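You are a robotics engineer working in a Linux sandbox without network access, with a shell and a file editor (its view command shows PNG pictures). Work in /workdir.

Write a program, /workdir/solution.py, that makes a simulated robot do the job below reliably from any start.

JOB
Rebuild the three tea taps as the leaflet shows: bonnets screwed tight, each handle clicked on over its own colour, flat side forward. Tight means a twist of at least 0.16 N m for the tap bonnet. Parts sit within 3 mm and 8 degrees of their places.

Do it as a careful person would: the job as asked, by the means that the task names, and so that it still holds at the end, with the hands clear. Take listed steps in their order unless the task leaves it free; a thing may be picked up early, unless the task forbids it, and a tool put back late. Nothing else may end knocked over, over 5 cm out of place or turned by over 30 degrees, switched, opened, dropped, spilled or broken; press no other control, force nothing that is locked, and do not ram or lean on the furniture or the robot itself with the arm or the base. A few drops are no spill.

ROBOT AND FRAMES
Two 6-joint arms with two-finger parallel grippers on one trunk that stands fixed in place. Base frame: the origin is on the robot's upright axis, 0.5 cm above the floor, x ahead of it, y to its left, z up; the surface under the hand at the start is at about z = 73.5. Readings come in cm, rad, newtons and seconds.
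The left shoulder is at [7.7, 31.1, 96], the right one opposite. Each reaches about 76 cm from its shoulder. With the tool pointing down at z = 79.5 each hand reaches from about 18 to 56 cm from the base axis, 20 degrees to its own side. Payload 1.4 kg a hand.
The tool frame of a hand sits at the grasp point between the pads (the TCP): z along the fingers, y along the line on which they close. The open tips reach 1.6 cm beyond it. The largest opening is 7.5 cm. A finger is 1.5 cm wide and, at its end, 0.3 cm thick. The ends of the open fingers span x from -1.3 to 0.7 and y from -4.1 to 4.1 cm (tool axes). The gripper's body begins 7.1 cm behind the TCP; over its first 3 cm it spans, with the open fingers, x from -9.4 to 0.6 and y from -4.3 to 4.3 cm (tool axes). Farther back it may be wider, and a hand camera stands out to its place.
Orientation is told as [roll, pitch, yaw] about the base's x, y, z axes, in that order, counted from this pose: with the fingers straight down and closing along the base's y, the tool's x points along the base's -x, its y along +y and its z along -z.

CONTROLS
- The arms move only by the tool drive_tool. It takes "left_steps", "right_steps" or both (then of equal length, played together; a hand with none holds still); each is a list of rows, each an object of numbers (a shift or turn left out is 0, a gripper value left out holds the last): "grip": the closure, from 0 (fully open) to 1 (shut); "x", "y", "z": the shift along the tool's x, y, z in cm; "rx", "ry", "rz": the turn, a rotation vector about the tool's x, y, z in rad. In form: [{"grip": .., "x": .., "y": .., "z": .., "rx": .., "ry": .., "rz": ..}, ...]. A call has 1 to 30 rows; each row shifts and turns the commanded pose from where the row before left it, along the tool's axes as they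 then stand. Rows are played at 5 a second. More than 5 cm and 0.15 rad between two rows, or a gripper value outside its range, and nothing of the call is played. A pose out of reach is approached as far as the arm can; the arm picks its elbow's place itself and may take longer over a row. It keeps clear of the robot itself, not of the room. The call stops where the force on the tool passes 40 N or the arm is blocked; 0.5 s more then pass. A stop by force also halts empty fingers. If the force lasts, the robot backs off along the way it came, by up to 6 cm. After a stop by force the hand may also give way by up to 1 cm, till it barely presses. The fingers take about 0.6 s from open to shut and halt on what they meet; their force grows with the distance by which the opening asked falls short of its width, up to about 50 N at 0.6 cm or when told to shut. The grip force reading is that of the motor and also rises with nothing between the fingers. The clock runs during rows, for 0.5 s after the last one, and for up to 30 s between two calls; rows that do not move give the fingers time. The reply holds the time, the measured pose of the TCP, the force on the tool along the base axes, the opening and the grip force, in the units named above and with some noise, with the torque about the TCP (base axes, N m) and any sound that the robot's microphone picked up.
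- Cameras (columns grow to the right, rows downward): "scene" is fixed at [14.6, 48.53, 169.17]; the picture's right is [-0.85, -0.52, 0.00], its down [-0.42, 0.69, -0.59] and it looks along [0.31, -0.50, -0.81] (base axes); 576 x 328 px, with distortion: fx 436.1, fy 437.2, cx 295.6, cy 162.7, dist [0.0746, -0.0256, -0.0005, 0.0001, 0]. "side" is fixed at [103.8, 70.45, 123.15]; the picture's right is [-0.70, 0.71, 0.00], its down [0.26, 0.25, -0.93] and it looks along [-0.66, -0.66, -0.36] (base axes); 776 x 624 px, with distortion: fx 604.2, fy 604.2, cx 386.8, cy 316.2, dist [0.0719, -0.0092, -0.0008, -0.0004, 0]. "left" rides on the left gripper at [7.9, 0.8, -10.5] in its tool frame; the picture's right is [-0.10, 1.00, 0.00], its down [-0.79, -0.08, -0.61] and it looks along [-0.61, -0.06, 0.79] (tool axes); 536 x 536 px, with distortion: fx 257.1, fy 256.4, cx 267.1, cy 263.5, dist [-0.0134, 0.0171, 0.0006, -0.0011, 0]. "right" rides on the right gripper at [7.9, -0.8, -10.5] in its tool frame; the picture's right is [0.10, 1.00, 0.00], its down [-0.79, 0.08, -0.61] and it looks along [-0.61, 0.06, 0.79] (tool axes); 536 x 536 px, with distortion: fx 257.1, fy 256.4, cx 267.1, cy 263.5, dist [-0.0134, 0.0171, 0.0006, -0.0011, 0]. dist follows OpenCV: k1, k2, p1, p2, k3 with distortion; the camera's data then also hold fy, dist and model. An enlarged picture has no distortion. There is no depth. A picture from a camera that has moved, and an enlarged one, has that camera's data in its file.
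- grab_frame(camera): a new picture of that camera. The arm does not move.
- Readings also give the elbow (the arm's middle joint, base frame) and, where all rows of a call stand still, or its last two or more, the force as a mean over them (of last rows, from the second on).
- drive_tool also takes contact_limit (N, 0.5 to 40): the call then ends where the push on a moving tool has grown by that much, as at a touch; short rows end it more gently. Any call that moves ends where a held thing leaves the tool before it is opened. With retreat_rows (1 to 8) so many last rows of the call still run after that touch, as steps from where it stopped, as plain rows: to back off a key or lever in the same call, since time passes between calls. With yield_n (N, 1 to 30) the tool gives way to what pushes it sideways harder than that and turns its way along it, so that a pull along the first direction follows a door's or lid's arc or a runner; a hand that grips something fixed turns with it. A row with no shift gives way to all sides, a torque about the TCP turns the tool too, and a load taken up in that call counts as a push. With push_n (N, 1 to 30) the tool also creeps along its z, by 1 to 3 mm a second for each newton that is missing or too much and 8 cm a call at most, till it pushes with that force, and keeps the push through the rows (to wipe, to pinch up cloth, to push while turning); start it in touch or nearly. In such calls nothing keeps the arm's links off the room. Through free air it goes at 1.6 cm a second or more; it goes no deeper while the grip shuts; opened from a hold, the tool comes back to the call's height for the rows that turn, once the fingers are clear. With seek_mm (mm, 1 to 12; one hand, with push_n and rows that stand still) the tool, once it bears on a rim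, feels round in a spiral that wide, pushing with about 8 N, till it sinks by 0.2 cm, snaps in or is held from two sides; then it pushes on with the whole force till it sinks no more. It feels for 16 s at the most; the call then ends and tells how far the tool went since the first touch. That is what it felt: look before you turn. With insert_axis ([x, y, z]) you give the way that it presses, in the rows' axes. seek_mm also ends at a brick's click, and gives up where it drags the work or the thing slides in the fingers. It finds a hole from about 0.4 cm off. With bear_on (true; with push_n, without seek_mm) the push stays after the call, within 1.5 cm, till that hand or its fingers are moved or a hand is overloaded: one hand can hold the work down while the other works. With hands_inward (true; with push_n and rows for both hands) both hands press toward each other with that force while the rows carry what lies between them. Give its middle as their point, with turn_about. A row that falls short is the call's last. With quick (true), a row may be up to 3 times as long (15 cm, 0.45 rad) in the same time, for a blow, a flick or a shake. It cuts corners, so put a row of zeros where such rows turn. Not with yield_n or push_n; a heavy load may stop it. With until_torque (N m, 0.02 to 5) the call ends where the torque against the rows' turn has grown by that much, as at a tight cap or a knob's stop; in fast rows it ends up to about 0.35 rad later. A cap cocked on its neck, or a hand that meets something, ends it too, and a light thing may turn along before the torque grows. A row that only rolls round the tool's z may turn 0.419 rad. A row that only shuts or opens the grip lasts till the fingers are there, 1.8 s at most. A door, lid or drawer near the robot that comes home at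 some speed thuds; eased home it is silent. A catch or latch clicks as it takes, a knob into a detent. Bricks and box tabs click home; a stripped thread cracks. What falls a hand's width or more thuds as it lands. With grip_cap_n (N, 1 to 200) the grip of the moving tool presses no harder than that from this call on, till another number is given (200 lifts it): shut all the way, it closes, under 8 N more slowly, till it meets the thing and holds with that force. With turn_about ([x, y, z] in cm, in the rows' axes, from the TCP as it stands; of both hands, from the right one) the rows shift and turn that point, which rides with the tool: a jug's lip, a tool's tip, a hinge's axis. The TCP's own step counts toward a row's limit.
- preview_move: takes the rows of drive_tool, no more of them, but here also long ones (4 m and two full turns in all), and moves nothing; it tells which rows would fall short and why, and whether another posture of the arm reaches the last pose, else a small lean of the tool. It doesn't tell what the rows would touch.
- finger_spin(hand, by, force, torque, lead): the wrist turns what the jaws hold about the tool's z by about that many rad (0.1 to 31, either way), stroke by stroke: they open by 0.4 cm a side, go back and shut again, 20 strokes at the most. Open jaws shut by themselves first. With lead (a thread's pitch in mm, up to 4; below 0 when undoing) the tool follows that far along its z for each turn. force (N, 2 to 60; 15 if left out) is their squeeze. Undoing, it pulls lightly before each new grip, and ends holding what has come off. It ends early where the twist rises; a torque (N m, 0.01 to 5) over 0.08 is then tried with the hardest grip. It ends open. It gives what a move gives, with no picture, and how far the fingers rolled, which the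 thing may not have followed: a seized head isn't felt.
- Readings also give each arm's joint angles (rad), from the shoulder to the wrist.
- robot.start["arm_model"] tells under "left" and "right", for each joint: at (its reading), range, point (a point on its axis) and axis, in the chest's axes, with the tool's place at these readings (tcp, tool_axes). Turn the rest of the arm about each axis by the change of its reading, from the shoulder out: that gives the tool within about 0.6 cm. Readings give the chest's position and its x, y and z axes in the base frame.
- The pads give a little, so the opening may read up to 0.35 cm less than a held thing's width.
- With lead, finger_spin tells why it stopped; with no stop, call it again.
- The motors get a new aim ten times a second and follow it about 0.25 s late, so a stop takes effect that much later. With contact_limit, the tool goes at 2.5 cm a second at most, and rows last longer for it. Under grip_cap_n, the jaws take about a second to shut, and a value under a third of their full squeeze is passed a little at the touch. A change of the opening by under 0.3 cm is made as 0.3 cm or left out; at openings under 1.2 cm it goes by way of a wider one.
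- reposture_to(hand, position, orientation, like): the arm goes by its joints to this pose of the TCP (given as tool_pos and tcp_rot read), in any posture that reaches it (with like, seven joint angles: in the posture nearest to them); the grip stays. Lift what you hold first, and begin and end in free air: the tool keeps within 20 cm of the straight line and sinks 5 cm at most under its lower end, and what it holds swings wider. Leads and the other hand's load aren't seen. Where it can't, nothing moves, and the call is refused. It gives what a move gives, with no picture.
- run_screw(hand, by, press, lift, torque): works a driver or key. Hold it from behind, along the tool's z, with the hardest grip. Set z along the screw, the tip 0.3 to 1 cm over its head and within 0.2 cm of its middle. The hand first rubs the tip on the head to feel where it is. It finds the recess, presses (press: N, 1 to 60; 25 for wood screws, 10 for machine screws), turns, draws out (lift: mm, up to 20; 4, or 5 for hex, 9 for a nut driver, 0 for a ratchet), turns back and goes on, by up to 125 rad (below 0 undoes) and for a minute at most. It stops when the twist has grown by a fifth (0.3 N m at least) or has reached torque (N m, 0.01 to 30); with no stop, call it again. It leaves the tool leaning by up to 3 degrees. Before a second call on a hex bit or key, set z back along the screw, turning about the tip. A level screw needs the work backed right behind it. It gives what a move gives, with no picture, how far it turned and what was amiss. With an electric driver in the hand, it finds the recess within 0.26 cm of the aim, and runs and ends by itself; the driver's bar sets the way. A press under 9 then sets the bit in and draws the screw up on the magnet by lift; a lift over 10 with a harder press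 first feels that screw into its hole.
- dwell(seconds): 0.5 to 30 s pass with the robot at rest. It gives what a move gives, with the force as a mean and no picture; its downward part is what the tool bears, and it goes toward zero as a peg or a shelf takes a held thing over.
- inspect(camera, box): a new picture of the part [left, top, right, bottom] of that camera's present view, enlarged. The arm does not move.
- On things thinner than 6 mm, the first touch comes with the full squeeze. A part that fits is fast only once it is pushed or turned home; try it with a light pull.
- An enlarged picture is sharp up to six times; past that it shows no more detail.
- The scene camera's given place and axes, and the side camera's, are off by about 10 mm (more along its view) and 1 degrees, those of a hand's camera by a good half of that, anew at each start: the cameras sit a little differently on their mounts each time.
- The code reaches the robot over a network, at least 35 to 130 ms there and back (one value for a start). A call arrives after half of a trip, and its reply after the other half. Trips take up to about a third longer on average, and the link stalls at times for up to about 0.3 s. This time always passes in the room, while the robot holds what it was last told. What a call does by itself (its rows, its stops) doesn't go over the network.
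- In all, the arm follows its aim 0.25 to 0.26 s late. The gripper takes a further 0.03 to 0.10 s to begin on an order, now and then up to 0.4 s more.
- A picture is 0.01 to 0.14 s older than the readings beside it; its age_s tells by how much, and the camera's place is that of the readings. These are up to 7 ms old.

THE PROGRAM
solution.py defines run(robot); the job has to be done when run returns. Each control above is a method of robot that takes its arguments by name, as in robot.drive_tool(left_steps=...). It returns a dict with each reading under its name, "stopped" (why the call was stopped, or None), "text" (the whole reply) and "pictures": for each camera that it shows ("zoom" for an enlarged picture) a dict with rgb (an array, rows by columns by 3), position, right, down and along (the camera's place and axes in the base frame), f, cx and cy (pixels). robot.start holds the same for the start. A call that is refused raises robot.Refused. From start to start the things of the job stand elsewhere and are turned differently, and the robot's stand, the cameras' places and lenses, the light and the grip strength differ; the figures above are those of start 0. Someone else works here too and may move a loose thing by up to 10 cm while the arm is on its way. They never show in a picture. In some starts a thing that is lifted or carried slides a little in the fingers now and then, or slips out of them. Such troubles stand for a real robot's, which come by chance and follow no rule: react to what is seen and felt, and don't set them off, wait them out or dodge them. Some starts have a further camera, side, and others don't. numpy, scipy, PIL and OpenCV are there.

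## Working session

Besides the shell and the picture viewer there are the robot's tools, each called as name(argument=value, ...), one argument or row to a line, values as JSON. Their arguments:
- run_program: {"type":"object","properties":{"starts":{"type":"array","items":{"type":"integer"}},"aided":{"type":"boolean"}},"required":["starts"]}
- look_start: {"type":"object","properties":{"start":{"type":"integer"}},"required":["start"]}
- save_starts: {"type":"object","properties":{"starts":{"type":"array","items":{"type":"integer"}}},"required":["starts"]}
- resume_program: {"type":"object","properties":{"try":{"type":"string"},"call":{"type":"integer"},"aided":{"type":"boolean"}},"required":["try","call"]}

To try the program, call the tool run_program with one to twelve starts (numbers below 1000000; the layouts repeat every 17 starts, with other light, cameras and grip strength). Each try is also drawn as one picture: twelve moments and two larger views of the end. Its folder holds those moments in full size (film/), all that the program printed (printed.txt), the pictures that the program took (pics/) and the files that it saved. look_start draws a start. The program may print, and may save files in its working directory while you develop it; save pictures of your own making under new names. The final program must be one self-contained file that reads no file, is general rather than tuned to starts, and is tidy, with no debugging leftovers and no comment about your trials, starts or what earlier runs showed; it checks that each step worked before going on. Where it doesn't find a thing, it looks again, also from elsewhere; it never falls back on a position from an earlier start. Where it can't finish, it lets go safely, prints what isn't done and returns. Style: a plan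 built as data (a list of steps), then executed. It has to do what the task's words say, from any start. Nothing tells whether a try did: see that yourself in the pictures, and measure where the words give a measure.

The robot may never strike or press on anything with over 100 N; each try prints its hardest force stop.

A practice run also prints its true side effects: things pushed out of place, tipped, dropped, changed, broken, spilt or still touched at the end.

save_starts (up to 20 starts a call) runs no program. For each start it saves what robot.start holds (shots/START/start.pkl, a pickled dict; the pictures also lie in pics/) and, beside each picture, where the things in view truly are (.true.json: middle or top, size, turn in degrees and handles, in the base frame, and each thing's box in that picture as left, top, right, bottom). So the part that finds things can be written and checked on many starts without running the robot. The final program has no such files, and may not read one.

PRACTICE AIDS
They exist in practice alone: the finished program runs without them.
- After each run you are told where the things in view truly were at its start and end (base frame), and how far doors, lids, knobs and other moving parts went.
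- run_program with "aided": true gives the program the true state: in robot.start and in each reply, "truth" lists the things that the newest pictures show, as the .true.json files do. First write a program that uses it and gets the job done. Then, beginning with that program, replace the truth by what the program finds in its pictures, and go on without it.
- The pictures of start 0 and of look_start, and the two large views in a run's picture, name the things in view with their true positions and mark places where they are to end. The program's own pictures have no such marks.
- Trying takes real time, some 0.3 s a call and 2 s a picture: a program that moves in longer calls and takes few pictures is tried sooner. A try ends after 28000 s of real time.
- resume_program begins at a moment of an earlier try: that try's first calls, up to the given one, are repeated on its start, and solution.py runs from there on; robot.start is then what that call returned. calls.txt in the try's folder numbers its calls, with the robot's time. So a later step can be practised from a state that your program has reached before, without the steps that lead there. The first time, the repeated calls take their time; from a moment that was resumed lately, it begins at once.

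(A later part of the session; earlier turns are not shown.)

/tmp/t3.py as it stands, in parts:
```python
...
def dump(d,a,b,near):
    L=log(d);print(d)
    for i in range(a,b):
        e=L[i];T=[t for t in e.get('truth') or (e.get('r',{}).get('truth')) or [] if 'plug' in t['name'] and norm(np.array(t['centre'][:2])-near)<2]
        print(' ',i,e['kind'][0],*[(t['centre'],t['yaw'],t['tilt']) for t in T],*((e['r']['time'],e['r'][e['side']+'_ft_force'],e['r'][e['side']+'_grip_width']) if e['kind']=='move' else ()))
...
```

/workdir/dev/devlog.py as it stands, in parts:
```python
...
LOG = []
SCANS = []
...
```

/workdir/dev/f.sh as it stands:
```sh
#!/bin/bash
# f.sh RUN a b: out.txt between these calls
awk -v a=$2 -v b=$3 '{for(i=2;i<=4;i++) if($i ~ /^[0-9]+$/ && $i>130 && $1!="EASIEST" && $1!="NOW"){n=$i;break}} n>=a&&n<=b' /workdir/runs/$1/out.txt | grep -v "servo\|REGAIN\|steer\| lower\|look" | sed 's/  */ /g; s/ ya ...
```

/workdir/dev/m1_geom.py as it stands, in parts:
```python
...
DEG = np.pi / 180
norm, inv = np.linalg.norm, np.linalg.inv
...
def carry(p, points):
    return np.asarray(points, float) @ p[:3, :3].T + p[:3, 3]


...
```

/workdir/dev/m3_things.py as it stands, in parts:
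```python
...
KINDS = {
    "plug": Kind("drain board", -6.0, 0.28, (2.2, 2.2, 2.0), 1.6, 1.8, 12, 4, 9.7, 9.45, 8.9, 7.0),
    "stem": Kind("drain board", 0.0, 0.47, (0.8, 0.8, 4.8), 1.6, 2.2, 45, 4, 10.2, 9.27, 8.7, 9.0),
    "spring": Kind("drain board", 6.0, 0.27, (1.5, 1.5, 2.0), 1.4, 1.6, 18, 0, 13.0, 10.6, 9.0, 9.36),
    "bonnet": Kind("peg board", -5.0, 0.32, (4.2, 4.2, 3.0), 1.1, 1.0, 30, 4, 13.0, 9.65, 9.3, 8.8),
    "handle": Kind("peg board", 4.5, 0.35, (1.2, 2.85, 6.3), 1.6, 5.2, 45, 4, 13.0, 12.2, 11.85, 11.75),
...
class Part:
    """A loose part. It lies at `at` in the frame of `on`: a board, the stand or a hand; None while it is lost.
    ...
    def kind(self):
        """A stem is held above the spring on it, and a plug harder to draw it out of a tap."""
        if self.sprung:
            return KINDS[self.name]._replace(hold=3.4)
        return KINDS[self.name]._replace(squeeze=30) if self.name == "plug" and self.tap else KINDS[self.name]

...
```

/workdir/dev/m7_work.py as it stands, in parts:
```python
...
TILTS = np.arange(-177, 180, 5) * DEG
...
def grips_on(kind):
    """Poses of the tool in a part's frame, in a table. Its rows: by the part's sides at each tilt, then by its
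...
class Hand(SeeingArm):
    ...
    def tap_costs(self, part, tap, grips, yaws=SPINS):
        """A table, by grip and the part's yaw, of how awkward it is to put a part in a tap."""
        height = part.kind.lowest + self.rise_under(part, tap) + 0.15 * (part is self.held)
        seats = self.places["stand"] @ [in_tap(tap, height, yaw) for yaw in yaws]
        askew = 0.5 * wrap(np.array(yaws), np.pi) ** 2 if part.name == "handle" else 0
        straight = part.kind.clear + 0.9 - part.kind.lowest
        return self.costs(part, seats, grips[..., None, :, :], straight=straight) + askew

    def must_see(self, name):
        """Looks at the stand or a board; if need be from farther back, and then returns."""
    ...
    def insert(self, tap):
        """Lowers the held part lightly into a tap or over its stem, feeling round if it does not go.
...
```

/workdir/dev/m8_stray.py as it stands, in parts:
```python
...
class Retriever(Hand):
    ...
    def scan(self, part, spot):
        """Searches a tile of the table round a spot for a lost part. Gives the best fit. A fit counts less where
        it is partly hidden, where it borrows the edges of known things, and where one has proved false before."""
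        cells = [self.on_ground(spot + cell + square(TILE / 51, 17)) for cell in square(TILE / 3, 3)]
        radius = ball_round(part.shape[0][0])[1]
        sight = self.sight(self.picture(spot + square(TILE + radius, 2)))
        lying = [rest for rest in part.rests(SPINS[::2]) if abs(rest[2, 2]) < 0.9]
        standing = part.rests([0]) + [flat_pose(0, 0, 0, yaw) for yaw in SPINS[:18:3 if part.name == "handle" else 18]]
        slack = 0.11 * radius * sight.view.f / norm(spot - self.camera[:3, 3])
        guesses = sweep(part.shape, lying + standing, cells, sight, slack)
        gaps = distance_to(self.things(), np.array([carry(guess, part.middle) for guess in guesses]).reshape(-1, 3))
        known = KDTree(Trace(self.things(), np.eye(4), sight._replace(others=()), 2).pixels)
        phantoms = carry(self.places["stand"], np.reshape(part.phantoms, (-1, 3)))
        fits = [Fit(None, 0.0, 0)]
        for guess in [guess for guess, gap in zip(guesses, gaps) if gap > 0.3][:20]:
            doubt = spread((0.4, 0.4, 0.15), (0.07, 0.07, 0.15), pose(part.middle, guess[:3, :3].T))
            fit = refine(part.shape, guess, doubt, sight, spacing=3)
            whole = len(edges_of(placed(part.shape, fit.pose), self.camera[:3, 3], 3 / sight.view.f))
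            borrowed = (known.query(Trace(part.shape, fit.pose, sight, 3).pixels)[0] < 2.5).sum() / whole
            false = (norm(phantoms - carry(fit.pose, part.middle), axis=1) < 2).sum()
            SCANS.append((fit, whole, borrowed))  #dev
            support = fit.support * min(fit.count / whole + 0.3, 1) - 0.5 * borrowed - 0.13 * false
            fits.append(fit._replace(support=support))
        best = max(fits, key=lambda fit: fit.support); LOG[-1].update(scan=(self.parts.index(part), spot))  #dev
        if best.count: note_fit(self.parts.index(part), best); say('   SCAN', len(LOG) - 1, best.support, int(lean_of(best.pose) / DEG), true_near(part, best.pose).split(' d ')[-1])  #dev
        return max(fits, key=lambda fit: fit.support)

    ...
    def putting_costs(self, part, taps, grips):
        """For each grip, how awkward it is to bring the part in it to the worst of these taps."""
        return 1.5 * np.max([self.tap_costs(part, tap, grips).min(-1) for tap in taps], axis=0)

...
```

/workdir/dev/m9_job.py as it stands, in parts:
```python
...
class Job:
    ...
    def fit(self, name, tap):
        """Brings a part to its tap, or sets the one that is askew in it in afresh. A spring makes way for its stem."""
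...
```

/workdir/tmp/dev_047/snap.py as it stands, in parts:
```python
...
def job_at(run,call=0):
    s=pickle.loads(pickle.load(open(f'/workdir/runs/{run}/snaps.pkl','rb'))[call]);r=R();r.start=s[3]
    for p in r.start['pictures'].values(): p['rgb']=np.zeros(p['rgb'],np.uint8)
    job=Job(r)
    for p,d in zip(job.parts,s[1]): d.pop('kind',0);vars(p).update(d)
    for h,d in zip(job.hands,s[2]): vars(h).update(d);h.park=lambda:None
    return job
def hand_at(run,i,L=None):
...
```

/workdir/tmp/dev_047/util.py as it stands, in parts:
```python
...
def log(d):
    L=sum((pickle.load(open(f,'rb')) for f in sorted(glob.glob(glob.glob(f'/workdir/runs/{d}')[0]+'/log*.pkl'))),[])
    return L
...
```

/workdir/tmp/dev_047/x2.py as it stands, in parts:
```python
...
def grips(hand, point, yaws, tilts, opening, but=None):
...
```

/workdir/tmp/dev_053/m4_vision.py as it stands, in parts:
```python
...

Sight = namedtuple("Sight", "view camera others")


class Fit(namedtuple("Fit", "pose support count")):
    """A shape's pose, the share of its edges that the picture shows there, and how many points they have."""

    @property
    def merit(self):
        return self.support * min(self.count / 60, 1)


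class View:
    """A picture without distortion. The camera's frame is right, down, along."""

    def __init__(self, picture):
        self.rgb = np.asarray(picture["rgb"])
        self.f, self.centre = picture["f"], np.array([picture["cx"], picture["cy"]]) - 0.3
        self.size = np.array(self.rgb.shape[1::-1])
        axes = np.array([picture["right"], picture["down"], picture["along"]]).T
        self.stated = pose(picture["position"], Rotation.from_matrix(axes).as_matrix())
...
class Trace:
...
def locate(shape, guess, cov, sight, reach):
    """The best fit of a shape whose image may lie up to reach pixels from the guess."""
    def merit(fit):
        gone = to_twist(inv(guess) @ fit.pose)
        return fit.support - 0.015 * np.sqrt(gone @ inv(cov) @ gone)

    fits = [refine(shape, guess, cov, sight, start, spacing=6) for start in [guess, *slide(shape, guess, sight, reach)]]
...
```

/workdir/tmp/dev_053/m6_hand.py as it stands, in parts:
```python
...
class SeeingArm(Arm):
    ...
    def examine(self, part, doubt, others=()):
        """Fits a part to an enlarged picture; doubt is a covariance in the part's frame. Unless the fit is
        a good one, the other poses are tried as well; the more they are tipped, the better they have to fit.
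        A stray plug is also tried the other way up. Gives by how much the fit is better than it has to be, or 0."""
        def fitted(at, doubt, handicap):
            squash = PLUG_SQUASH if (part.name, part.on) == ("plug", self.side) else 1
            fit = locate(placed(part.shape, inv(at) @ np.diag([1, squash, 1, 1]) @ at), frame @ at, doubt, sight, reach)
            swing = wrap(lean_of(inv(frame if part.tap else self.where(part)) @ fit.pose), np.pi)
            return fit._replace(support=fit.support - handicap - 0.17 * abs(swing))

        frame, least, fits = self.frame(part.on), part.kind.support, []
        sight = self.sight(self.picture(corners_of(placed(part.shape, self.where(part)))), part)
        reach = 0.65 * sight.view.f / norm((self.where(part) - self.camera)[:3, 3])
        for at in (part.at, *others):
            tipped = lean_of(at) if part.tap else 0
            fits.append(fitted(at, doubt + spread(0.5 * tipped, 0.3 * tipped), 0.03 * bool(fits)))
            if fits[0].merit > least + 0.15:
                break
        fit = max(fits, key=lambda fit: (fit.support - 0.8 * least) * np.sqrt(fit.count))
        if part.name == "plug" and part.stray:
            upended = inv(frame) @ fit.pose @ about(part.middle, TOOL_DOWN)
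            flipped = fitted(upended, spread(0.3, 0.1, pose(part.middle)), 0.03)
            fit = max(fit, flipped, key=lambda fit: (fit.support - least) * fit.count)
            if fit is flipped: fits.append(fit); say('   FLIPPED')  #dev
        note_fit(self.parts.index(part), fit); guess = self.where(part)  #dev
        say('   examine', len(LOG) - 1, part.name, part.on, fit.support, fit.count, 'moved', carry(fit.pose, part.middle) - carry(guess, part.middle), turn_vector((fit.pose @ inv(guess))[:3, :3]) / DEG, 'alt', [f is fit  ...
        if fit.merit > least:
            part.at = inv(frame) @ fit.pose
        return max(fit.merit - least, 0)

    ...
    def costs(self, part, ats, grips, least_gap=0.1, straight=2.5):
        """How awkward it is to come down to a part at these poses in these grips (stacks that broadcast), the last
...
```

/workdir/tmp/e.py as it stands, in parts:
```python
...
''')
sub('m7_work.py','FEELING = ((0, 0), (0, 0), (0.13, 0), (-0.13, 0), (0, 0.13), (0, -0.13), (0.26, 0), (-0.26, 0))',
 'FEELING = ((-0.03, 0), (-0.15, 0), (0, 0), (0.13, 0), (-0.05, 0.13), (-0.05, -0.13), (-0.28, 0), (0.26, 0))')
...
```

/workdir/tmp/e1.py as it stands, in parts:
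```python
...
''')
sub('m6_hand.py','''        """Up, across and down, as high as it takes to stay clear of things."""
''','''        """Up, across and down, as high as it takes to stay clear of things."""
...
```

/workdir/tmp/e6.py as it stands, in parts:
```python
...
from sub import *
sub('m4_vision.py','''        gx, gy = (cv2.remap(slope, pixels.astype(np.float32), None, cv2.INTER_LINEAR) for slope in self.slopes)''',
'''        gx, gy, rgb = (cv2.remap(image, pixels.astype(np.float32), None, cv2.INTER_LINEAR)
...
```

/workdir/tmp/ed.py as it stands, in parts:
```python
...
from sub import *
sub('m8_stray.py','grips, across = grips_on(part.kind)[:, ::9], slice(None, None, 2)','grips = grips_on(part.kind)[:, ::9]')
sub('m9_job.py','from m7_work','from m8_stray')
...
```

```bash
cd /workdir && cat > dev/sc.py <<'EOF'
"""re-run logged scans: borrowed share of true and false fits"""
import sys,glob,os,pickle
sys.path.insert(0,'/workdir/dev')
from snap import *
from multiprocessing import Pool
def one(run):
    out=[]
    try: L=util.log(run)
    except Exception: return out
    idx=[i for i,e in enumerate(L) if 'scan' in e]
    def good(i):
        e=L[i];k=e['scan'][0];n=e['parts'][k][0]
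        T=[t['centre'] for t in e['truth'] or [] if n in t['name']]
        return bool(T) and bool(e['fits']) and min(norm(carry(e['fits'][-1][1],Part(n,0,0).middle)-t) for t in T)<1.6
    g=[i for i in idx if good(i)];b=sorted([i for i in idx if i not in g and L[i]['fits']],key=lambda i:-L[i]['fits'][-1][2]+KINDS[L[i]['parts'][L[i]['scan'][0]][0]].support)
    for i in g[:3]+b[:2]:
        try: job,h,e=hand_at(run,i,L)
        except Exception as x: return out
        k,spot=e['scan'];p=job.parts[k];p.phantoms=[]
        S.SCANS.clear();S.LOG.append({})
        h.scan(p,spot)
        T=[t['centre'] for t in e['truth'] or [] if p.name in t['name']]
        R=[(f.support*min(f.count/w+.3,1)-p.kind.support,bo,min([norm(carry(f.pose,p.middle)-t) for t in T]+[99])) for f,w,bo in S.SCANS]
        t=max([r for r in R if r[2]<1.6],default=None);f=max([r for r in R if r[2]>2.5],default=None)
        out.append((run,i,p.name,t,f))
    return out
if __name__=='__main__':
    runs=[os.path.basename(os.path.dirname(f)) for g in sys.argv[1:] for f in sorted(glob.glob(f'/workdir/runs/{g}/out.txt')) if 'SCAN' in open(f).read()]
    with Pool(2) as P: R=sum(P.map(one,runs,1),[])
    pickle.dump(R,open('/workdir/tmp/sc.pkl','wb'))
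    for n in KINDS:
        print(n,'TRUE ',' '.join('%.2f/%.2f'%r[3][:2] for r in R if r[2]==n and r[3] and r[3][0]>0.04))
        print(n,'FALSE',' '.join('%.2f/%.2f'%r[4][:2] for r in R if r[2]==n and r[4] and r[4][0]>0.0))
EOF
time OMP_NUM_THREADS=1 timeout 560 python3 dev/sc.py '04[0127]*' '05[23]*' '03[012]*' 2>&1 | tail -20
```

```text
plug TRUE  0.46/0.00 0.55/0.00 0.54/0.00 0.51/0.05 0.49/0.03 0.53/0.00 0.53/0.08 0.51/0.00 0.48/0.04 0.54/0.00 0.51/0.00 0.53/0.03 0.52/0.00 0.55/0.00
plug FALSE 
stem TRUE  0.27/0.05 0.11/0.03 0.22/0.02 0.21/0.08 0.27/0.00 0.11/0.00 0.14/0.00 0.09/0.00 0.09/0.00 0.07/0.03 0.29/0.00
stem FALSE 0.00/0.35 0.05/0.00
spring TRUE  0.22/0.00 0.25/0.00 0.27/0.00 0.25/0.00 0.10/0.00 0.25/0.00 0.24/0.00 0.23/0.00 0.19/0.00 0.21/0.01 0.18/0.00 0.29/0.00 0.22/0.00 0.17/0.00 0.21/0.00 0.24/0.00 0.24/0.08
spring FALSE 0.16/0.00 0.10/0.00 0.12/0.00 0.13/0.00 0.00/0.13 0.05/0.07 0.02/0.00 0.18/0.00 0.18/0.00 0.18/0.00 0.17/0.00 0.00/0.11
bonnet TRUE  0.38/0.00 0.26/0.03 0.19/0.00 0.33/0.00 0.29/0.00 0.24/0.00 0.38/0.00 0.43/0.00
bonnet FALSE 0.13/0.00 0.02/0.20
handle TRUE  0.37/0.00
handle FALSE 0.05/0.18 0.23/0.70 0.23/0.73
real	0m56.905s
user	1m47.030s
sys	0m1.707s
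```

```bash
cd /workdir && python3 - <<'EOF'
import sys
sys.path.insert(0,'dev'); from sub import *
sub('m8_stray.py','axis=1) < 2).sum()','axis=1) < 1.5).sum()')
sub('m8_stray.py','- 0.5 * borrowed - 0.13 * false','- 0.5 * max(borrowed - 0.1, 0) - 0.03 * false ** 2')
EOF
python3 - <<'EOF'
import glob,re
names=['plug']*3+['stem']*3+['spring']*3+['bonnet']*3+['handle']*3
for f in sorted(glob.glob('/workdir/runs/0[2-5]*/out.txt')):
    L=open(f).read().split('\n')
    for i,l in enumerate(L):
        m=re.match(r'\s*EASIEST (\w+) (\d+) (-?\d+) (-?\d+) (\S+)',l)
        if not m or m[5]=='inf': continue
        t=int(m[3])
        if 0<=t<=52: continue
        if i+1<len(L) and 'EASIEST' in L[i+1]: continue
        nxt=next((x.strip() for x in L[i+1:] if re.match(r'\s*(TROUBLE|STEP|LAY|EASIEST)',x)),'')
        if 'LAY' in nxt: continue
        print(f.split('/')[-2],names[int(m[2])],t,m[5],'|',nxt[:60])
EOF
```

```text
022_start113 bonnet -72 2.85 | STEP 18 call 1098 tighten bonnet green attempt 0
022_start116 handle 53 0.72 | STEP 20 call 1128 click handle red attempt 0
023_start121 stem 53 0.70 | STEP 5 call 162 seat plug yellow attempt 0
023_start126 handle -42 2.43 | TROUBLE 1245 the handle is not where it was
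023_start126 handle 68 1.56 | STEP 24 call 1317 click handle green attempt 0
024_start122 stem -57 2.34 | STEP 10 call 442 fit spring green attempt 0
024_start122 handle 58 1.07 | STEP 24 call 1501 click handle green attempt 0
024_start125 plug 63 1.03 | STEP 4 call 175 seat plug red attempt 0
024_start125 spring 63 1.02 | STEP 12 call 944 fit spring red attempt 0
024_start125 spring 118 3.93 | TROUBLE 949 the spring is not where it was
024_start125 spring 118 3.95 | TROUBLE 1042 the spring is not where it was
024_start125 spring 188 5.87 | TROUBLE 1268 the spring is not where it was
024_start125 spring 183 6.50 | TROUBLE 1295 the spring is not where it was
024_start125 handle 183 3.99 | TROUBLE 1878 the fingers missed the handle
024_start125 handle 53 0.90 | STEP 24 call 1948 click handle green attempt 0
024_start129 plug 58 1.44 | STEP 3 call 204 fit plug red attempt 0
024_start129 plug 58 1.00 | TROUBLE 265 the plug is askew in the red tap
024_start129 stem 58 0.69 | TROUBLE 1345 the stem does not go into the yellow tap
024_start129 stem 68 0.92 | TROUBLE 1587 the stem does not go into the yellow tap
024_start129 stem 68 0.87 | STEP 7 call 2191 fit stem green attempt 0
024_start129 handle 58 1.27 | STEP 24 call 2771 click handle green attempt 0
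024_start130 stem 53 0.58 | TROUBLE 210 the stem was dropped on purpose
024_start130 stem 68 2.15 | STEP 10 call 430 fit spring green attempt 0
024_start130 spring 68 0.95 | STEP 12 call 628 fit spring red attempt 0
024_start130 spring 58 0.62 | STEP 13 call 750 fit bonnet red attempt 0
024_start130 handle 138 4.55 | TROUBLE 1611 the fingers missed the handle
024_start130 handle 68 1.16 | STEP 24 call 1687 click handle green attempt 0
024_start131 plug 58 0.91 | STEP 4 call 178 seat plug red attempt 0
024_start131 stem 63 0.82 | STEP 6 call 899 seat plug green attempt 0
024_start131 stem -52 2.53 | STEP 10 call 968 fit spring green attempt 0
026_start206 handle 188 3.47 | TROUBLE 1255 the handle is not where it was
026_start206 handle 188 3.48 | TROUBLE 1273 the handle is not where it was
026_start206 handle 188 3.45 | TROUBLE 1291 the handle is not where it was
026_start206 handle 188 3.47 | TROUBLE 1309 the handle is not where it was
026_start206 handle 188 3.45 | TROUBLE 1327 the handle is not where it was
026_start208 spring 68 1.08 | TROUBLE 716 the fingers missed the spring
026_start208 spring 68 1.02 | TROUBLE 738 the fingers missed the spring
026_start209 spring -17 1.47 | TROUBLE 414 the spring is not where it was
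026_start209 spring 188 5.20 | TROUBLE 675 the fingers missed the spring
026_start209 spring 133 4.86 | TROUBLE 696 the spring is not where it was
026_start209 bonnet -82 3.59 | TROUBLE 1190 the bonnet is not where it was
030_start303 handle 53 0.78 | STEP 20 call 1142 click handle red attempt 0
030_start304 stem 63 1.29 | EASIEST left 8 43 20 0.74
030_start310 plug 63 1.06 | TROUBLE 120 the fingers missed the plug
030_start310 plug 98 3.31 | TROUBLE 143 the plug slipped out of the fingers
030_start310 plug 98 3.32 | TROUBLE 171 the fingers missed the plug
030_start310 plug 73 1.67 | TROUBLE 217 the fingers missed the plug
030_start310 plug 93 3.20 | TROUBLE 266 the fingers missed the plug
031_start313 handle 53 0.70 | STEP 20 call 1213 click handle red attempt 0
031_start316 stem 73 2.05 | TROUBLE 496 the stem has moved in the fingers
031_start316 stem 68 1.12 | TROUBLE 771 the stem does not go into the green tap
031_start320 handle 53 0.78 | STEP 20 call 1122 click handle red attempt 0
032_start325 stem 53 0.68 | STEP 5 call 196 seat plug yellow attempt 0
032_start326 stem 128 4.64 | TROUBLE 588 the fingers missed the stem
032_start326 stem 128 4.72 | TROUBLE 615 the fingers missed the stem
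032_start326 stem 68 0.85 | TROUBLE 687 the fingers missed the stem
032_start326 stem 68 0.80 | TROUBLE 713 the fingers missed the stem
032_start330 plug 73 1.09 | STEP 4 call 188 seat plug red attempt 0
032_start330 stem 63 2.10 | STEP 10 call 498 fit spring green attempt 0
032_start332 stem 73 1.02 | EASIEST left 6 33 -10 0.57
040_start337 handle 53 0.78 | STEP 20 call 1261 click handle red attempt 0
041_start350 stem 63 1.08 | STEP 10 call 515 fit spring green attempt 0
041_start351 stem 58 1.70 | TROUBLE 1183 the fingers missed the stem
041_start354 handle 53 0.78 | STEP 20 call 1345 click handle red attempt 0
042_start363 stem 118 15.40 | TROUBLE 728 the stem is not where it was
042_start364 handle 53 0.69 | STEP 20 call 1299 click handle red attempt 0
042_start366 handle 63 1.32 | STEP 20 call 1391 click handle red attempt 0
042_start370 stem 53 0.53 | STEP 5 call 248 seat plug yellow attempt 0
042_start370 stem 103 9.47 | TROUBLE 772 the fingers missed the stem
042_start370 stem 103 4.35 | TROUBLE 790 the stem is not where it was
042_start370 stem 68 0.85 | TROUBLE 1372 no spring for the red tap is to be found
042_start371 handle 53 0.77 | STEP 20 call 1324 click handle red attempt 0
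043_start370 stem 53 0.53 | STEP 5 call 207 seat plug yellow attempt 0
044_start370 stem 53 0.53 | STEP 5 call 218 seat plug yellow attempt 0
045_start361 stem 188 11.79 | TROUBLE 491 the stem needs another grip
045_start361 stem 188 11.83 | TROUBLE 525 the fingers missed the stem
045_start361 stem 188 11.50 | TROUBLE 533 the arm was stopped on its way
045_start361 stem 188 11.50 | TROUBLE 567 the stem needs another grip
045_start361 stem 188 12.10 | TROUBLE 601 the stem needs another grip
045_start370 stem 53 0.53 | STEP 5 call 211 seat plug yellow attempt 0
046_start370 stem 53 0.53 | STEP 5 call 204 seat plug yellow attempt 0
047_start383 stem 63 1.53 | TROUBLE 1176 no spring for the red tap is to be found
050_start206 plug 58 0.53 | TROUBLE 430 the plug is askew in the red tap
050_start310 plug -47 1.76 | TROUBLE 510 the plug is askew in the red tap
051_start222 plug 68 0.72 | TROUBLE 543 the plug is askew in the red tap
051_start303 plug 53 0.63 | TROUBLE 134 the plug is askew in the green tap
052_start388 handle 53 0.79 | STEP 20 call 1357 click handle red attempt 0
052_start392 stem 73 0.84 | STEP 13 call 865 fit bonnet red attempt 0
053_start397 handle 188 4.28 | TROUBLE 1229 the handle is not where it was
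053_start397 handle 188 4.27 | TROUBLE 1251 the handle is not where it was
053_start397 handle 188 4.28 | TROUBLE 1272 the handle is not where it was
053_start397 handle 188 4.23 | TROUBLE 1293 the handle is not where it was
053_start397 handle 188 4.83 | TROUBLE 1314 the handle is not where it was
053_start398 handle 53 0.69 | STEP 20 call 1385 click handle red attempt 0
053_start400 stem -97 4.86 | TROUBLE 608 the fingers missed the stem
053_start400 stem -97 4.75 | TROUBLE 628 the fingers missed the stem
053_start400 stem 123 4.82 | TROUBLE 643 the stem is not where it was
053_start400 stem 73 1.99 | TROUBLE 713 the fingers missed the stem
053_start400 stem 63 1.29 | TROUBLE 726 the stem needs another grip
053_start405 handle 53 0.79 | STEP 20 call 1272 click handle red attempt 0
053_start407 stem 68 1.01 | STEP 12 call 979 fit spring red attempt 0
053_start407 spring -67 3.18 | TROUBLE 1181 a part did not stay in the red tap
```

```bash
cd /workdir && cat dev/x6.py dev/build.py; cat dev/x16.py; sed -n 43,80p dev/devlog.py; for r in runs/052_start38[4-9] ; do echo $r $(grep "^STEP 1[0-3] " $r/out.txt | awk '{print $2":"$4}'); done
```

```text
# experiment: open the fingers on the way, to practise recovery
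BUDGET = 3600
_rng = np.random.default_rng()
_play, _pick = Hand.play, Hand.pick
_drops = {n: int(_rng.integers(3)) for n in KINDS}
_drops2 = {n: int(_rng.integers(6)) for n in KINDS}
_count = {n: -1 for n in KINDS}
def pick(self, part, grip):
    fresh = not part.stray and not part.tap
    _pick(self, part, grip)
    if fresh:
        _count[part.name] += 1
        self.armed = _count[part.name] in (_drops[part.name], _drops2[part.name])
def play(self, aims, opening=None, **options):
    if getattr(self, 'armed', 0) and self.held:
        self.armed = False
        k = max(1, int(len(aims) * _rng.uniform(0, 0.65)))
        _play(self, aims[:k], opening, **options)
        say('   DROP', len(LOG), self.held.name, k, len(aims), carry(inv(self.places['stand']) @ self.tool, PAD))
        Arm.play(self, aims[k:k + 1], self.opening + 1.0)
        Arm.play(self, [self.aim] * 3, 0.0)
        self.lose(self.held, 'was dropped on purpose')
    _play(self, aims, opening, **options)
Hand.play, Hand.pick = play, pick
"""python3 dev/build.py [final | dev | experiment.py] [RUN CALL]: joins the modules into solution.py (with RUN CALL: for resume_program)"""
import sys,glob,re,pickle,base64
D='/workdir/dev/';mode=sys.argv[1] if len(sys.argv)>1 else 'dev'
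out=[]
for f in sorted(glob.glob(D+'m[0-9]*.py')):
    L=[l for l in open(f).read().split('\n') if not re.match(r'from m\d\w* import \*',l)]
    if mode=='final': L=[l for l in L if not l.endswith('#dev')]
    out.append('\n'.join(L).strip('\n'))
    if mode!='final' and f.endswith('m1_geom.py'): out.append(open(D+'devlog.py').read())
if mode not in('final','dev'): out.append(open(D+mode).read())
if len(sys.argv)>2:
    s=pickle.load(open(f'/workdir/runs/{sys.argv[2]}/snaps.pkl','rb'))[int(sys.argv[3])]
    out.append('import base64\nRESUME=_pk.loads(base64.b64decode(%r))'%base64.b64encode(s))
if mode!='final': out.append('''_run=run
class _Proxy:
    def __init__(s,r,start): s._r=r;s.start=start
    def __getattr__(s,k): return getattr(s._r,k)
def run(robot):
    import traceback
    if RESUME:
        st=RESUME[3]
        for p in st['pictures'].values(): p['rgb']=np.zeros(p['rgb'],np.uint8)
        robot=_Proxy(robot,st)
    try: _run(robot)
    except (Exception,Budget): say(traceback.format_exc());print(traceback.format_exc()[-600:])
    finally: save_log()''')
open('/workdir/solution.py','w').write('\n\n\n'.join(out)+'\n')
compile(open('/workdir/solution.py').read(),'solution.py','exec')
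# experiment: plugs let go leaning, so that they cock
BUDGET = 800
ATTEMPTS = 9
PLAN[:] = [s for s in PLAN if s.part is None or (s.action, s.part) == ('fit', 'plug')]
_rng = np.random.default_rng()
_leave, _n = Hand.leave_in, {t: 0 for t in TAPS}
def leave_in(self, tap):
    _n[tap] += 1
    if _n[tap] <= 3:
        at = self.where(self.held); way = _rng.uniform(0, 6.28); lean = _rng.uniform(8, 20) * DEG; up = _rng.uniform(-0.1, 0.3)
        self.go(raised(self.tool, 0.8), step=0.3)
        goal = pose(UP * up) @ about(at[:3, 3] + UP * 0.3, turn(lean * turn(UP * way)[0])) @ at @ inv(self.held.at)
        self.settle(raised(goal, 0.4), PAD, 0.2); self.go(goal, step=0.2)
        say('   COCK', len(LOG), way / DEG, lean / DEG, up)
    _leave(self, tap)
Hand.leave_in = leave_in
def dev_scene(job):
    for h in job.hands: h.park(); h.stand_at(16, 54, 100, 65, 0)
    for cam in ('scene', 'side'):
        if cam not in job.robot.start['pictures']: continue
        v = View(job.robot.start['pictures'][cam])
        for y in (-30, 0, 30):
            px = v.project(carry(inv(v.stated), [(x, y + d, 74) for x in (30, 72) for d in (-17, 17)]))
            r = job.robot.inspect(camera=cam, box=[int(e) for e in (*np.maximum(px.min(0), 0), *np.minimum(px.max(0), v.size))])
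            LOG.append(dict(kind='scene', cam=cam, y=y, pic=_pack(r), truth=r.get('truth'), places=dict(job.hands[0].places), parts=[(p.name, p.on, p.at, p.colour) for p in job.parts]))
    say('SCENE', len(LOG) - 1)
    for h in job.hands: h.stand_at(30, 33, 97, 0, 20)
def dev_lost(job, part):
    if not getattr(part, 'noted', 0):
        part.noted = 1; say('LOST', part.name, part.at[:3, 3]); dev_scene(job)
        for h in job.hands:
            for spot in ((38, 26, 96, 0, 10), (36, 6, 96, -10, 10)):
                h.stand_at(*spot, 0); h.look('stand')
            h.park()
    return False
runs/052_start384 10:396 11:457 12:535 13:594
runs/052_start385 10:376 11:436 12:530 13:593
runs/052_start386 10:401 10:466 10:495 11:555 12:626 13:753
runs/052_start387 10:439 11:514 12:573 13:643
runs/052_start388 10:441 11:521 12:597 13:660
runs/052_start389 10:417 11:478 12:601 13:680
```

```bash
cd /workdir && python3 dev/rec.py '053_start407' 200; python3 - <<'EOF'
import glob,re
import numpy as np
least=dict(plug=.28,stem=.47,spring=.27,bonnet=.32,handle=.35)
for f in sorted(glob.glob('/workdir/runs/0[3-5]*/out.txt')):
    for l in open(f):
        m=re.match(r'\s*examine (\d+) (\w+) ([a-z ]+) (-?[\d.]+) (\d+) moved',l)
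        if not m: continue
        s,c=float(m[4]),int(m[5])
        if c<60 and s*c/60<least[m[2]]<s*np.sqrt(c/60):
            print(f.split('/')[-2],m[1],m[2],m[3],s,c,l.split('TRUE')[-1].strip()[:70] if 'TRUE' in l else '')
EOF
```

```text
== 407
457 fit spring y: <544 spring has moved fingers> LAY1.0/0/0 l6/33/0.4 <620 spring has moved fingers> LAY1.7/90/0 <635 spring did not stay where laid> ?spr [1@649 .49 92°] l8/28/0.7 <667 a part did not
979 fit spring r: <1181 a part did not stay> ?ste <1626 no stem for to be found> <1632 no stem for to be found> <1638 no stem for to be found> <1644 no stem for to be found> <1650 no stem for to be fo
1665 fit bonnet y: [72@1626 .28 96° FALSE] now10.31/19° <1722 bonnet askew> r11/28/0.4
030_start300 261 stem left 0.63 43 [49.6, -15.7, 84.5] tilt 0 yaw -144.0 d [-0.  -0.3  0.2]
030_start301 309 stem left 0.61 42 [50.7, -12.2, 85.3] tilt 0 yaw -130.0 d [ 0.2 -0.  -0.2]
030_start304 477 stem right 0.61 46 [53.7, -14.3, 76.5] tilt 91 yaw -179.0 d [ 0.2 -0.  -0.2]
030_start306 219 stem left 0.6 40 [50.4, -3.7, 85.3] tilt 0 yaw -112.0 d [ 0.6 -0.  -0.6]
031_start314 184 stem left 0.73 33 [48.2, 8.4, 85.1] tilt 0 yaw -165.0 d [-0.1 -0.7  0.4]
031_start316 259 stem left 0.66 34 [50.4, -13.1, 85.5] tilt 0 yaw -153.0 d [ 0.1 -0.2  0.3]
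031_start316 283 stem left 0.69 33 [50.4, -13.1, 85.5] tilt 0 yaw -153.0 d [-0.  -0.1  0.2]
031_start319 261 stem left 0.71 38 [51.8, -14.1, 83.9] tilt 0 yaw -102.0 d [-0.  -0.1  0.2]
031_start319 285 stem left 0.68 37 [51.8, -14.1, 83.9] tilt 1 yaw -102.0 d [ 0.  -0.2  0.2]
032_start330 491 stem left 0.74 30 [51.7, 11.0, 84.3] tilt 3 yaw 106.0 d [ 0.7 -0.3 -0.7]
032_start334 276 stem left 0.62 41 [49.6, -15.7, 84.7] tilt 0 yaw -144.0 d [ 0.1 -0.4  0.2]
032_start335 62 plug stand 0.58 26 [50.7, -12.3, 81.4] tilt 0 yaw -110.0 d [ 0.3 -0.1 -0.1]
040_start341 327 stem right 0.65 39 [49.6, -17.9, 84.9] tilt 0 yaw -128.0 d [ 0.8 -0.1 -1.5]
040_start342 194 stem left 0.53 51 [51.4, 3.1, 86.0] tilt 0 yaw -113.0 d [ 0.3 -0.  -0.6]
041_start350 508 stem left 0.67 30 [51.4, 5.9, 84.9] tilt 0 yaw -52.0 d [-0.1 -0.2 -0.1]
042_start367 345 stem left 0.73 34 [50.5, -13.1, 84.7] tilt 0 yaw -152.0 d [-0.  -0.2  0.3]
042_start370 369 stem left 0.7 37 [51.8, -14.1, 84.2] tilt 0 yaw -103.0 d [-0.  -0.2  0.2]
042_start370 934 stem left 0.61 46 [52.1, 5.0, 84.2] tilt 0 yaw 151.0 d [ 0.1 -0.2 -1.2]
043_start369 300 stem left 0.67 39 [50.8, -12.3, 84.5] tilt 0 yaw -130.0 d [ 0.3 -0.1 -0.2]
043_start370 383 stem left 0.63 34 [51.7, -14.0, 84.2] tilt 0 yaw -102.0 d [-0.  -0.   0.1]
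044_start370 359 stem left 0.66 35 [51.7, -14.1, 84.2] tilt 0 yaw -103.0 d [ 0.  -0.1  0.2]
045_start370 203 stem left 0.72 39 [52.2, 4.9, 84.2] tilt 0 yaw -92.0 d [ 0.1 -0.1 -0.1]
045_start370 354 stem left 0.72 33 [51.8, -14.0, 84.2] tilt 0 yaw -103.0 d [-0.  -0.1  0.1]
046_start369 357 stem left 0.73 37 [50.7, -12.2, 84.5] tilt 1 yaw -129.0 d [ 0.2 -0.  -0.2]
046_start370 313 stem left 0.64 34 [51.8, -14.0, 84.2] tilt 0 yaw -103.0 d [-0.1 -0.2  0.2]
047_start375 203 stem right 0.61 43 [52.0, 1.0, 85.5] tilt 1 yaw -107.0 d [ 1.1 -0.2 -1.1]
047_start375 324 stem right 0.77 34 [49.6, -17.9, 85.5] tilt 0 yaw -127.0 d [ 0.9  0.  -1.4]
047_start376 321 stem left 0.62 41 [50.4, -15.9, 83.9] tilt 0 yaw -123.0 d [ 0.2 -0.  -0.3]
052_start384 297 stem left 0.53 50 [50.6, -13.2, 85.0] tilt 0 yaw -153.0 d [ 0.1 -0.3  0.2]
052_start386 724 spring left 0.45 35 [50.4, 6.7, 84.2] tilt 1 yaw -111.0 d [ 0.3 -0.1 -0.5]
052_start387 337 stem left 0.63 39 [51.8, -14.1, 85.1] tilt 0 yaw -103.0 d [-0.1 -0.1  0.1]
052_start387 565 spring left 0.38 40 [51.9, -4.4, 84.7] tilt 2 yaw -122.0 d [ 0.  -0.3 -0.5]
052_start392 857 spring left 0.48 32 [51.8, 1.1, 83.5] tilt 8 yaw -125.0 d [ 0.7 -0.7 -0.2]
053_start401 326 stem left 0.66 35 [50.5, -13.1, 84.4] tilt 0 yaw -153.0 d [-0.1 -0.3  0.2]
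053_start401 492 spring left 0.37 37 [50.7, -13.3, 84.1] tilt 3 yaw -144.0 d [ 0.  -0.2  0.1]
053_start402 313 stem left 0.6 43 [49.5, -15.7, 84.0] tilt 0 yaw -143.0 d [-0.  -0.4  0.2]
053_start404 530 spring left 0.43 37 [51.9, -14.2, 85.1] tilt 3 yaw -122.0 d [ 0.  -0.1  0.2]
053_start407 739 stem right 0.62 36 [43.6, -5.8, 76.9] tilt 99 yaw -87.0 d [0.1 0.5 0.2]
053_start407 971 spring left 0.42 36 [51.5, 0.6, 84.1] tilt 6 yaw -86.0 d [ 0.7 -0.4 -0.7]
053_start407 1181 stem stand 0.56 43 [51.1, 9.8, 84.1] tilt 1 yaw -123.0 d [0.8 0.2 0.2]
053_start407 1191 stem stand 0.85 27 [51.1, 9.8, 84.1] tilt 1 yaw -123.0 d [0.1 0.  0.1]
```

```bash
cd /workdir && python3 - <<'EOF'
import glob,re
import numpy as np
least=dict(plug=.28,stem=.47,spring=.27,bonnet=.32,handle=.35)
for f in sorted(glob.glob('/workdir/runs/0[3-5]*/out.txt')):
    for l in open(f):
        m=re.match(r'\s*examine (\d+) (\w+) ([a-z ]+) (-?[\d.]+) (\d+) moved (.*) TRUE.*tilt (\d+)',l)
        if not m: continue
        s,c=float(m[4]),int(m[5])
        if c<60 and s*c/60<least[m[2]]<s*np.sqrt(c/60):
            v=np.array(re.findall(r'-?\d+\.\d*',m[6]),float)
            if abs(v[:3]).max()>.12 or abs(v[3:6]).max()>2: print(f.split('/')[-2],m[1],m[2],m[3],s,c,m[6],'tilt',m[7])
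EOF
bash dev/f.sh 053_start407 457 545 | cut -c1-170 | head -60
```

```text
030_start301 309 stem left 0.61 42 [-0.03  0.06  0.02] [ 7.09  4.21 -0.04] alt 3 tilt 0
031_start314 184 stem left 0.73 33 [-0.11  0.1  -0.05] [ 8.86 11.18 -0.07] alt 3 tilt 0
032_start330 491 stem left 0.74 30 [ 0.06 -0.05  0.07] [-2.56 -3.93 -0.02] alt 0 tilt 3
032_start335 62 plug stand 0.58 26 [ 0.02 -0.19 -2.18] [ 2.14  2.77 -0.  ] alt 2 tilt 0
040_start341 327 stem right 0.65 39 [-0.07 -0.05  0.  ] [-5.13  9.75  0.06] alt 3 tilt 0
041_start350 508 stem left 0.67 30 [-0.   -0.   -0.02] [-2.13 -1.79 -0.06] alt 2 tilt 0
042_start370 934 stem left 0.61 46 [ 0.12 -0.11 -1.1 ] [-0.84 -1.11 -0.02] alt 5 tilt 0
052_start386 724 spring left 0.45 35 [-0.02  0.   -0.37] [0.88 1.46 0.01] alt 5 tilt 1
052_start387 565 spring left 0.38 40 [ 0.05  0.   -0.61] [-1.45 -1.58 -0.08] alt 5 tilt 2
052_start392 857 spring left 0.48 32 [ 0.08 -0.1  -0.06] [-1.41 -4.61  0.03] alt 0 tilt 8
053_start401 492 spring left 0.37 37 [ 0.    0.03 -0.18] [1.37 0.64 0.03] alt 5 tilt 3
053_start404 530 spring left 0.43 37 [ 0.03  0.03 -0.21] [ 1.56 -0.75  0.  ] alt 5 tilt 3
053_start407 971 spring left 0.42 36 [ 0.05 -0.07 -0.07] [ 1.82  2.21 -0.44] alt 5 tilt 6
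053_start407 1181 stem stand 0.56 43 [0.47 0.13 0.26] [ 5.39 19.92 29.06] alt 15 tilt 1
STEP 11 call 457 fit spring yellow attempt 0
 EASIEST left 8 28 0 0.35
 463 spring drain board 0.53 280 moved [ 0.08 -0.01 -0.03] [ 0.2 -0.17 -0.05] alt 0 TRUE [59.4, 23.3, 75.7] tilt 0 d [ 0.3 -0.1 -0.4]
 closed 471 1.46 [ 0.03 -0.01 0.13]
 476 stem stand 0.78 165 moved [-0.01 -0.01 0.03] [0.07 0.05 0. ] alt 0 TRUE [51.7, 0.3, 84.1] tilt 0 d [ 0.3 0.3 -0.1]
 NOW [ 0.04 -0.1 9.06] 0 -60
 477 spring left 0.55 289 moved [-0.02 -0. 0.02] [-0.12 -0.01 0.08] alt 0 TRUE [51.1, 0.3, 90.1] tilt 1 d [ 0.3 0.2 -0.1]
 485 spring left 0.54 289 moved [-0.02 0.01 0.02] [-0.01 0.02 0.02] alt 0 TRUE [51.6, 0.6, 88.3] tilt 0 d [ 0.2 0.1 -0.2]
 LOWERED 0 0 10.47
 502 spring left 0.45 260 moved [ 0.02 -0.02 -0.01] [ 0.02 -0.17 0.01] alt 0 TRUE [51.6, 0.5, 85.0] tilt 0 d [ 0.2 0. -0.2]
 ease -0.08 [-0.09 0.08 -0.1 ] 0.24 -0.10
 509 spring left 0.49 242 moved [ 0.01 -0.01 -0.01] [0.08 0.19 0.03] alt 0 TRUE [51.5, 0.6, 83.8] tilt 0 d [ 0.2 -0. -0.3]
 ease -0.08 [-0. 0. -0.05] 0.34 1.10
 522 spring left 0.44 221 moved [ 0.05 -0.04 0. ] [-3.59 -4.32 -0.13] alt 0 TRUE [51.6, 0.4, 83.9] tilt 7 d [ 0.3 0.1 -0.2]
 SWAY 523 [-0.07 0.01 0.01] 0.05 TRUE [51.6, 0.4, 84.1] tilt 2 d [ 0.2 0.2 -0.1]
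 ease -0.08 [-0.1 -0.01 -0.1 ] 0.19 -0.80
 533 spring left 0.50 239 moved [ 0.01 -0. 0. ] [ 0.04 -0.2 -0.11] alt 0 TRUE [51.5, 0.5, 83.9] tilt 1 d [ 0.2 0. -0.2]
 ease -0.08 [-0. -0.01 -0.05] 0.32 0.30
 544 spring left 0.48 210 moved [ 0.04 -0.03 0.01] [-3.16 -3.64 -0.23] alt 0 TRUE [51.6, 0.4, 83.8] tilt 6 d [ 0.2 0.1 -0.1]
TROUBLE 544 the spring has moved in the fingers
STEP 11 call 545 fit spring yellow attempt 1
```

```bash
cd /workdir && python3 - <<'EOF'
import sys
sys.path.insert(0,'dev'); from sub import *
cut('m4_vision.py','Sight = namedtuple','class View','''Sight = namedtuple("Sight", "view camera others")
# A shape's pose, the share of its edges that the picture shows there, and how many points they have.
Fit = namedtuple("Fit", "pose support count")


''')
sub('m6_hand.py','''        frame, least, fits = self.frame''','''        def merit(fit):
            return fit.support * min(fit.count / (60 if part is self.held else 40), 1)

        frame, least, fits = self.frame''')
sub('m6_hand.py','fits[0].merit','merit(fits[0])')
sub('m6_hand.py','fit.merit','merit(fit)',5)
sub('m7_work.py','''        straight = part.kind.clear + 0.9 - part.kind.lowest
        return self.costs(part, seats, grips[..., None, :, :], straight=straight) + askew
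''','''        straight = part.kind.clear + 0.9 - part.kind.lowest
        overhand = 1.5 * grips[..., None, 2, 0].clip(0)
        return self.costs(part, seats, grips[..., None, :, :], straight=straight) + askew + overhand
''')
sub('x6.py','0.65','0.45')
EOF
grep -n "merit" dev/m[0-9]*.py | cut -c1-150; python3 - <<'EOF'
import glob,re
import numpy as np
least=dict(plug=.28,stem=.47,spring=.27,bonnet=.32,handle=.35)
for f in sorted(glob.glob('/workdir/runs/0[3-5]*/out.txt')):
    for l in open(f):
        m=re.match(r'\s*examine (\d+) (\w+) ([a-z ]+) (-?[\d.]+) (\d+) moved',l)
        if not m or m[3] in('left','right'): continue
        s,c=float(m[4]),int(m[5])
        if c<60 and s*c/60<least[m[2]]<s*min(c/40,1):
            print(f.split('/')[-2],m[1],m[2],m[3],s,c,l.split('TRUE')[-1].strip()[:70] if 'TRUE' in l else '')
EOF
python3 dev/build.py x6.py; cat dev/dry.py | head -20; python3 - <<'EOF'
import sys
sys.path.insert(0,'/workdir/dev')
from snap import *
job=job_at('052_start384',396)
h=job.hands[0]
p=job.parts[7]
g=grips_on(p.kind)[:, :18:9]
c=h.putting_costs(p,['red'],g)
print(c.shape,[(int(t/DEG),round(x,2)) for t,x in zip(TILTS,c[:,0]) if np.isfinite(x)])
print(h.tap_costs(p,'red',g[40,0]).shape, h.tap_costs(p,'red',g[40,0],[0.]))
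EOF
```

```text
dev/m4_vision.py:116:    def merit(fit):
dev/m4_vision.py:121:    return refine(shape, guess, cov, sight, max(fits, key=merit).pose, (2, 1.2, 0.8))
dev/m6_hand.py:127:        def merit(fit):
dev/m6_hand.py:136:            if merit(fits[0]) > least + 0.15:
dev/m6_hand.py:146:        if merit(fit) > least:
dev/m6_hand.py:148:        return max(merit(fit) - least, 0)
032_start335 62 plug stand 0.58 26 [50.7, -12.3, 81.4] tilt 0 yaw -110.0 d [ 0.3 -0.1 -0.1]
053_start407 1181 stem stand 0.56 43 [51.1, 9.8, 84.1] tilt 1 yaw -123.0 d [0.8 0.2 0.2]
053_start407 1191 stem stand 0.85 27 [51.1, 9.8, 84.1] tilt 1 yaw -123.0 d [0.1 0.  0.1]
"""dry run of the grip planning on all layouts: worst cost, overhang, distance to the kitchen roll"""
import sys,pickle,time;sys.path.insert(0,'/workdir')
import solution as S
from solution import *
S.say=lambda *a:None
LY=pickle.load(open('/workdir/tmp/layouts.pkl','rb'))
class R: pass
def mk(s):
    r=R();r.start=pickle.load(open(f'/workdir/shots/{s}/start.pkl','rb'));job=Job(r)
    for h in job.hands: h.places=dict(LY[s]);h.park=lambda:None
    for p,c in zip(job.parts[12:],('green','red','yellow')): p.colour=c
    return job
def roll_gap(h,T):
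    p=carry(inv(h.places['stand'])@T,h.outline(4));return np.maximum(norm(p[:,:2]-(9.4,50),axis=1)-5.5,p[:,2]-23).min()
if __name__=='__main__':
  for s in map(int,sys.argv[1:]):
    job=mk(s);out=[];t0=time.time();W=[];C=[]
    S.say=lambda *a:C.append(a[-1]) if 'EASIEST' in a[0] else None
    for step in PLAN:
        if step.action not in('fit','seat'): continue
(74, 2) [(-72, np.float64(4.84)), (-67, np.float64(4.25)), (-62, np.float64(3.76)), (-57, np.float64(3.43)), (-52, np.float64(3.18)), (-47, np.float64(2.94)), (-42, np.float64(2.7)), (-37, np.float64(2.46)), (-32, np.float64(2.23)), (-27, np.float64(2.02)), (-22, np.float64(1.85)), (-17, np.float64(1.73)), (-12, np.float64(1.69)), (-7, np.float64(1.74)), (-2, np.float64(2.46)), (18, np.float64(0.32)), (23, np.float64(0.24)), (28, np.float64(0.26)), (33, np.float64(0.3)), (38, np.float64(0.35)), (43, np.float64(0.39)), (48, np.float64(0.44)), (53, np.float64(0.5)), (58, np.float64(0.58)), (63, np.float64(0.67)), (68, np.float64(0.76)), (73, np.float64(0.86))]
(36,) [inf]
```

```bash
cd /workdir; df -h /workdir | tail -1
```

```text
/dev/vda        252G   25G   57G  30% /
```

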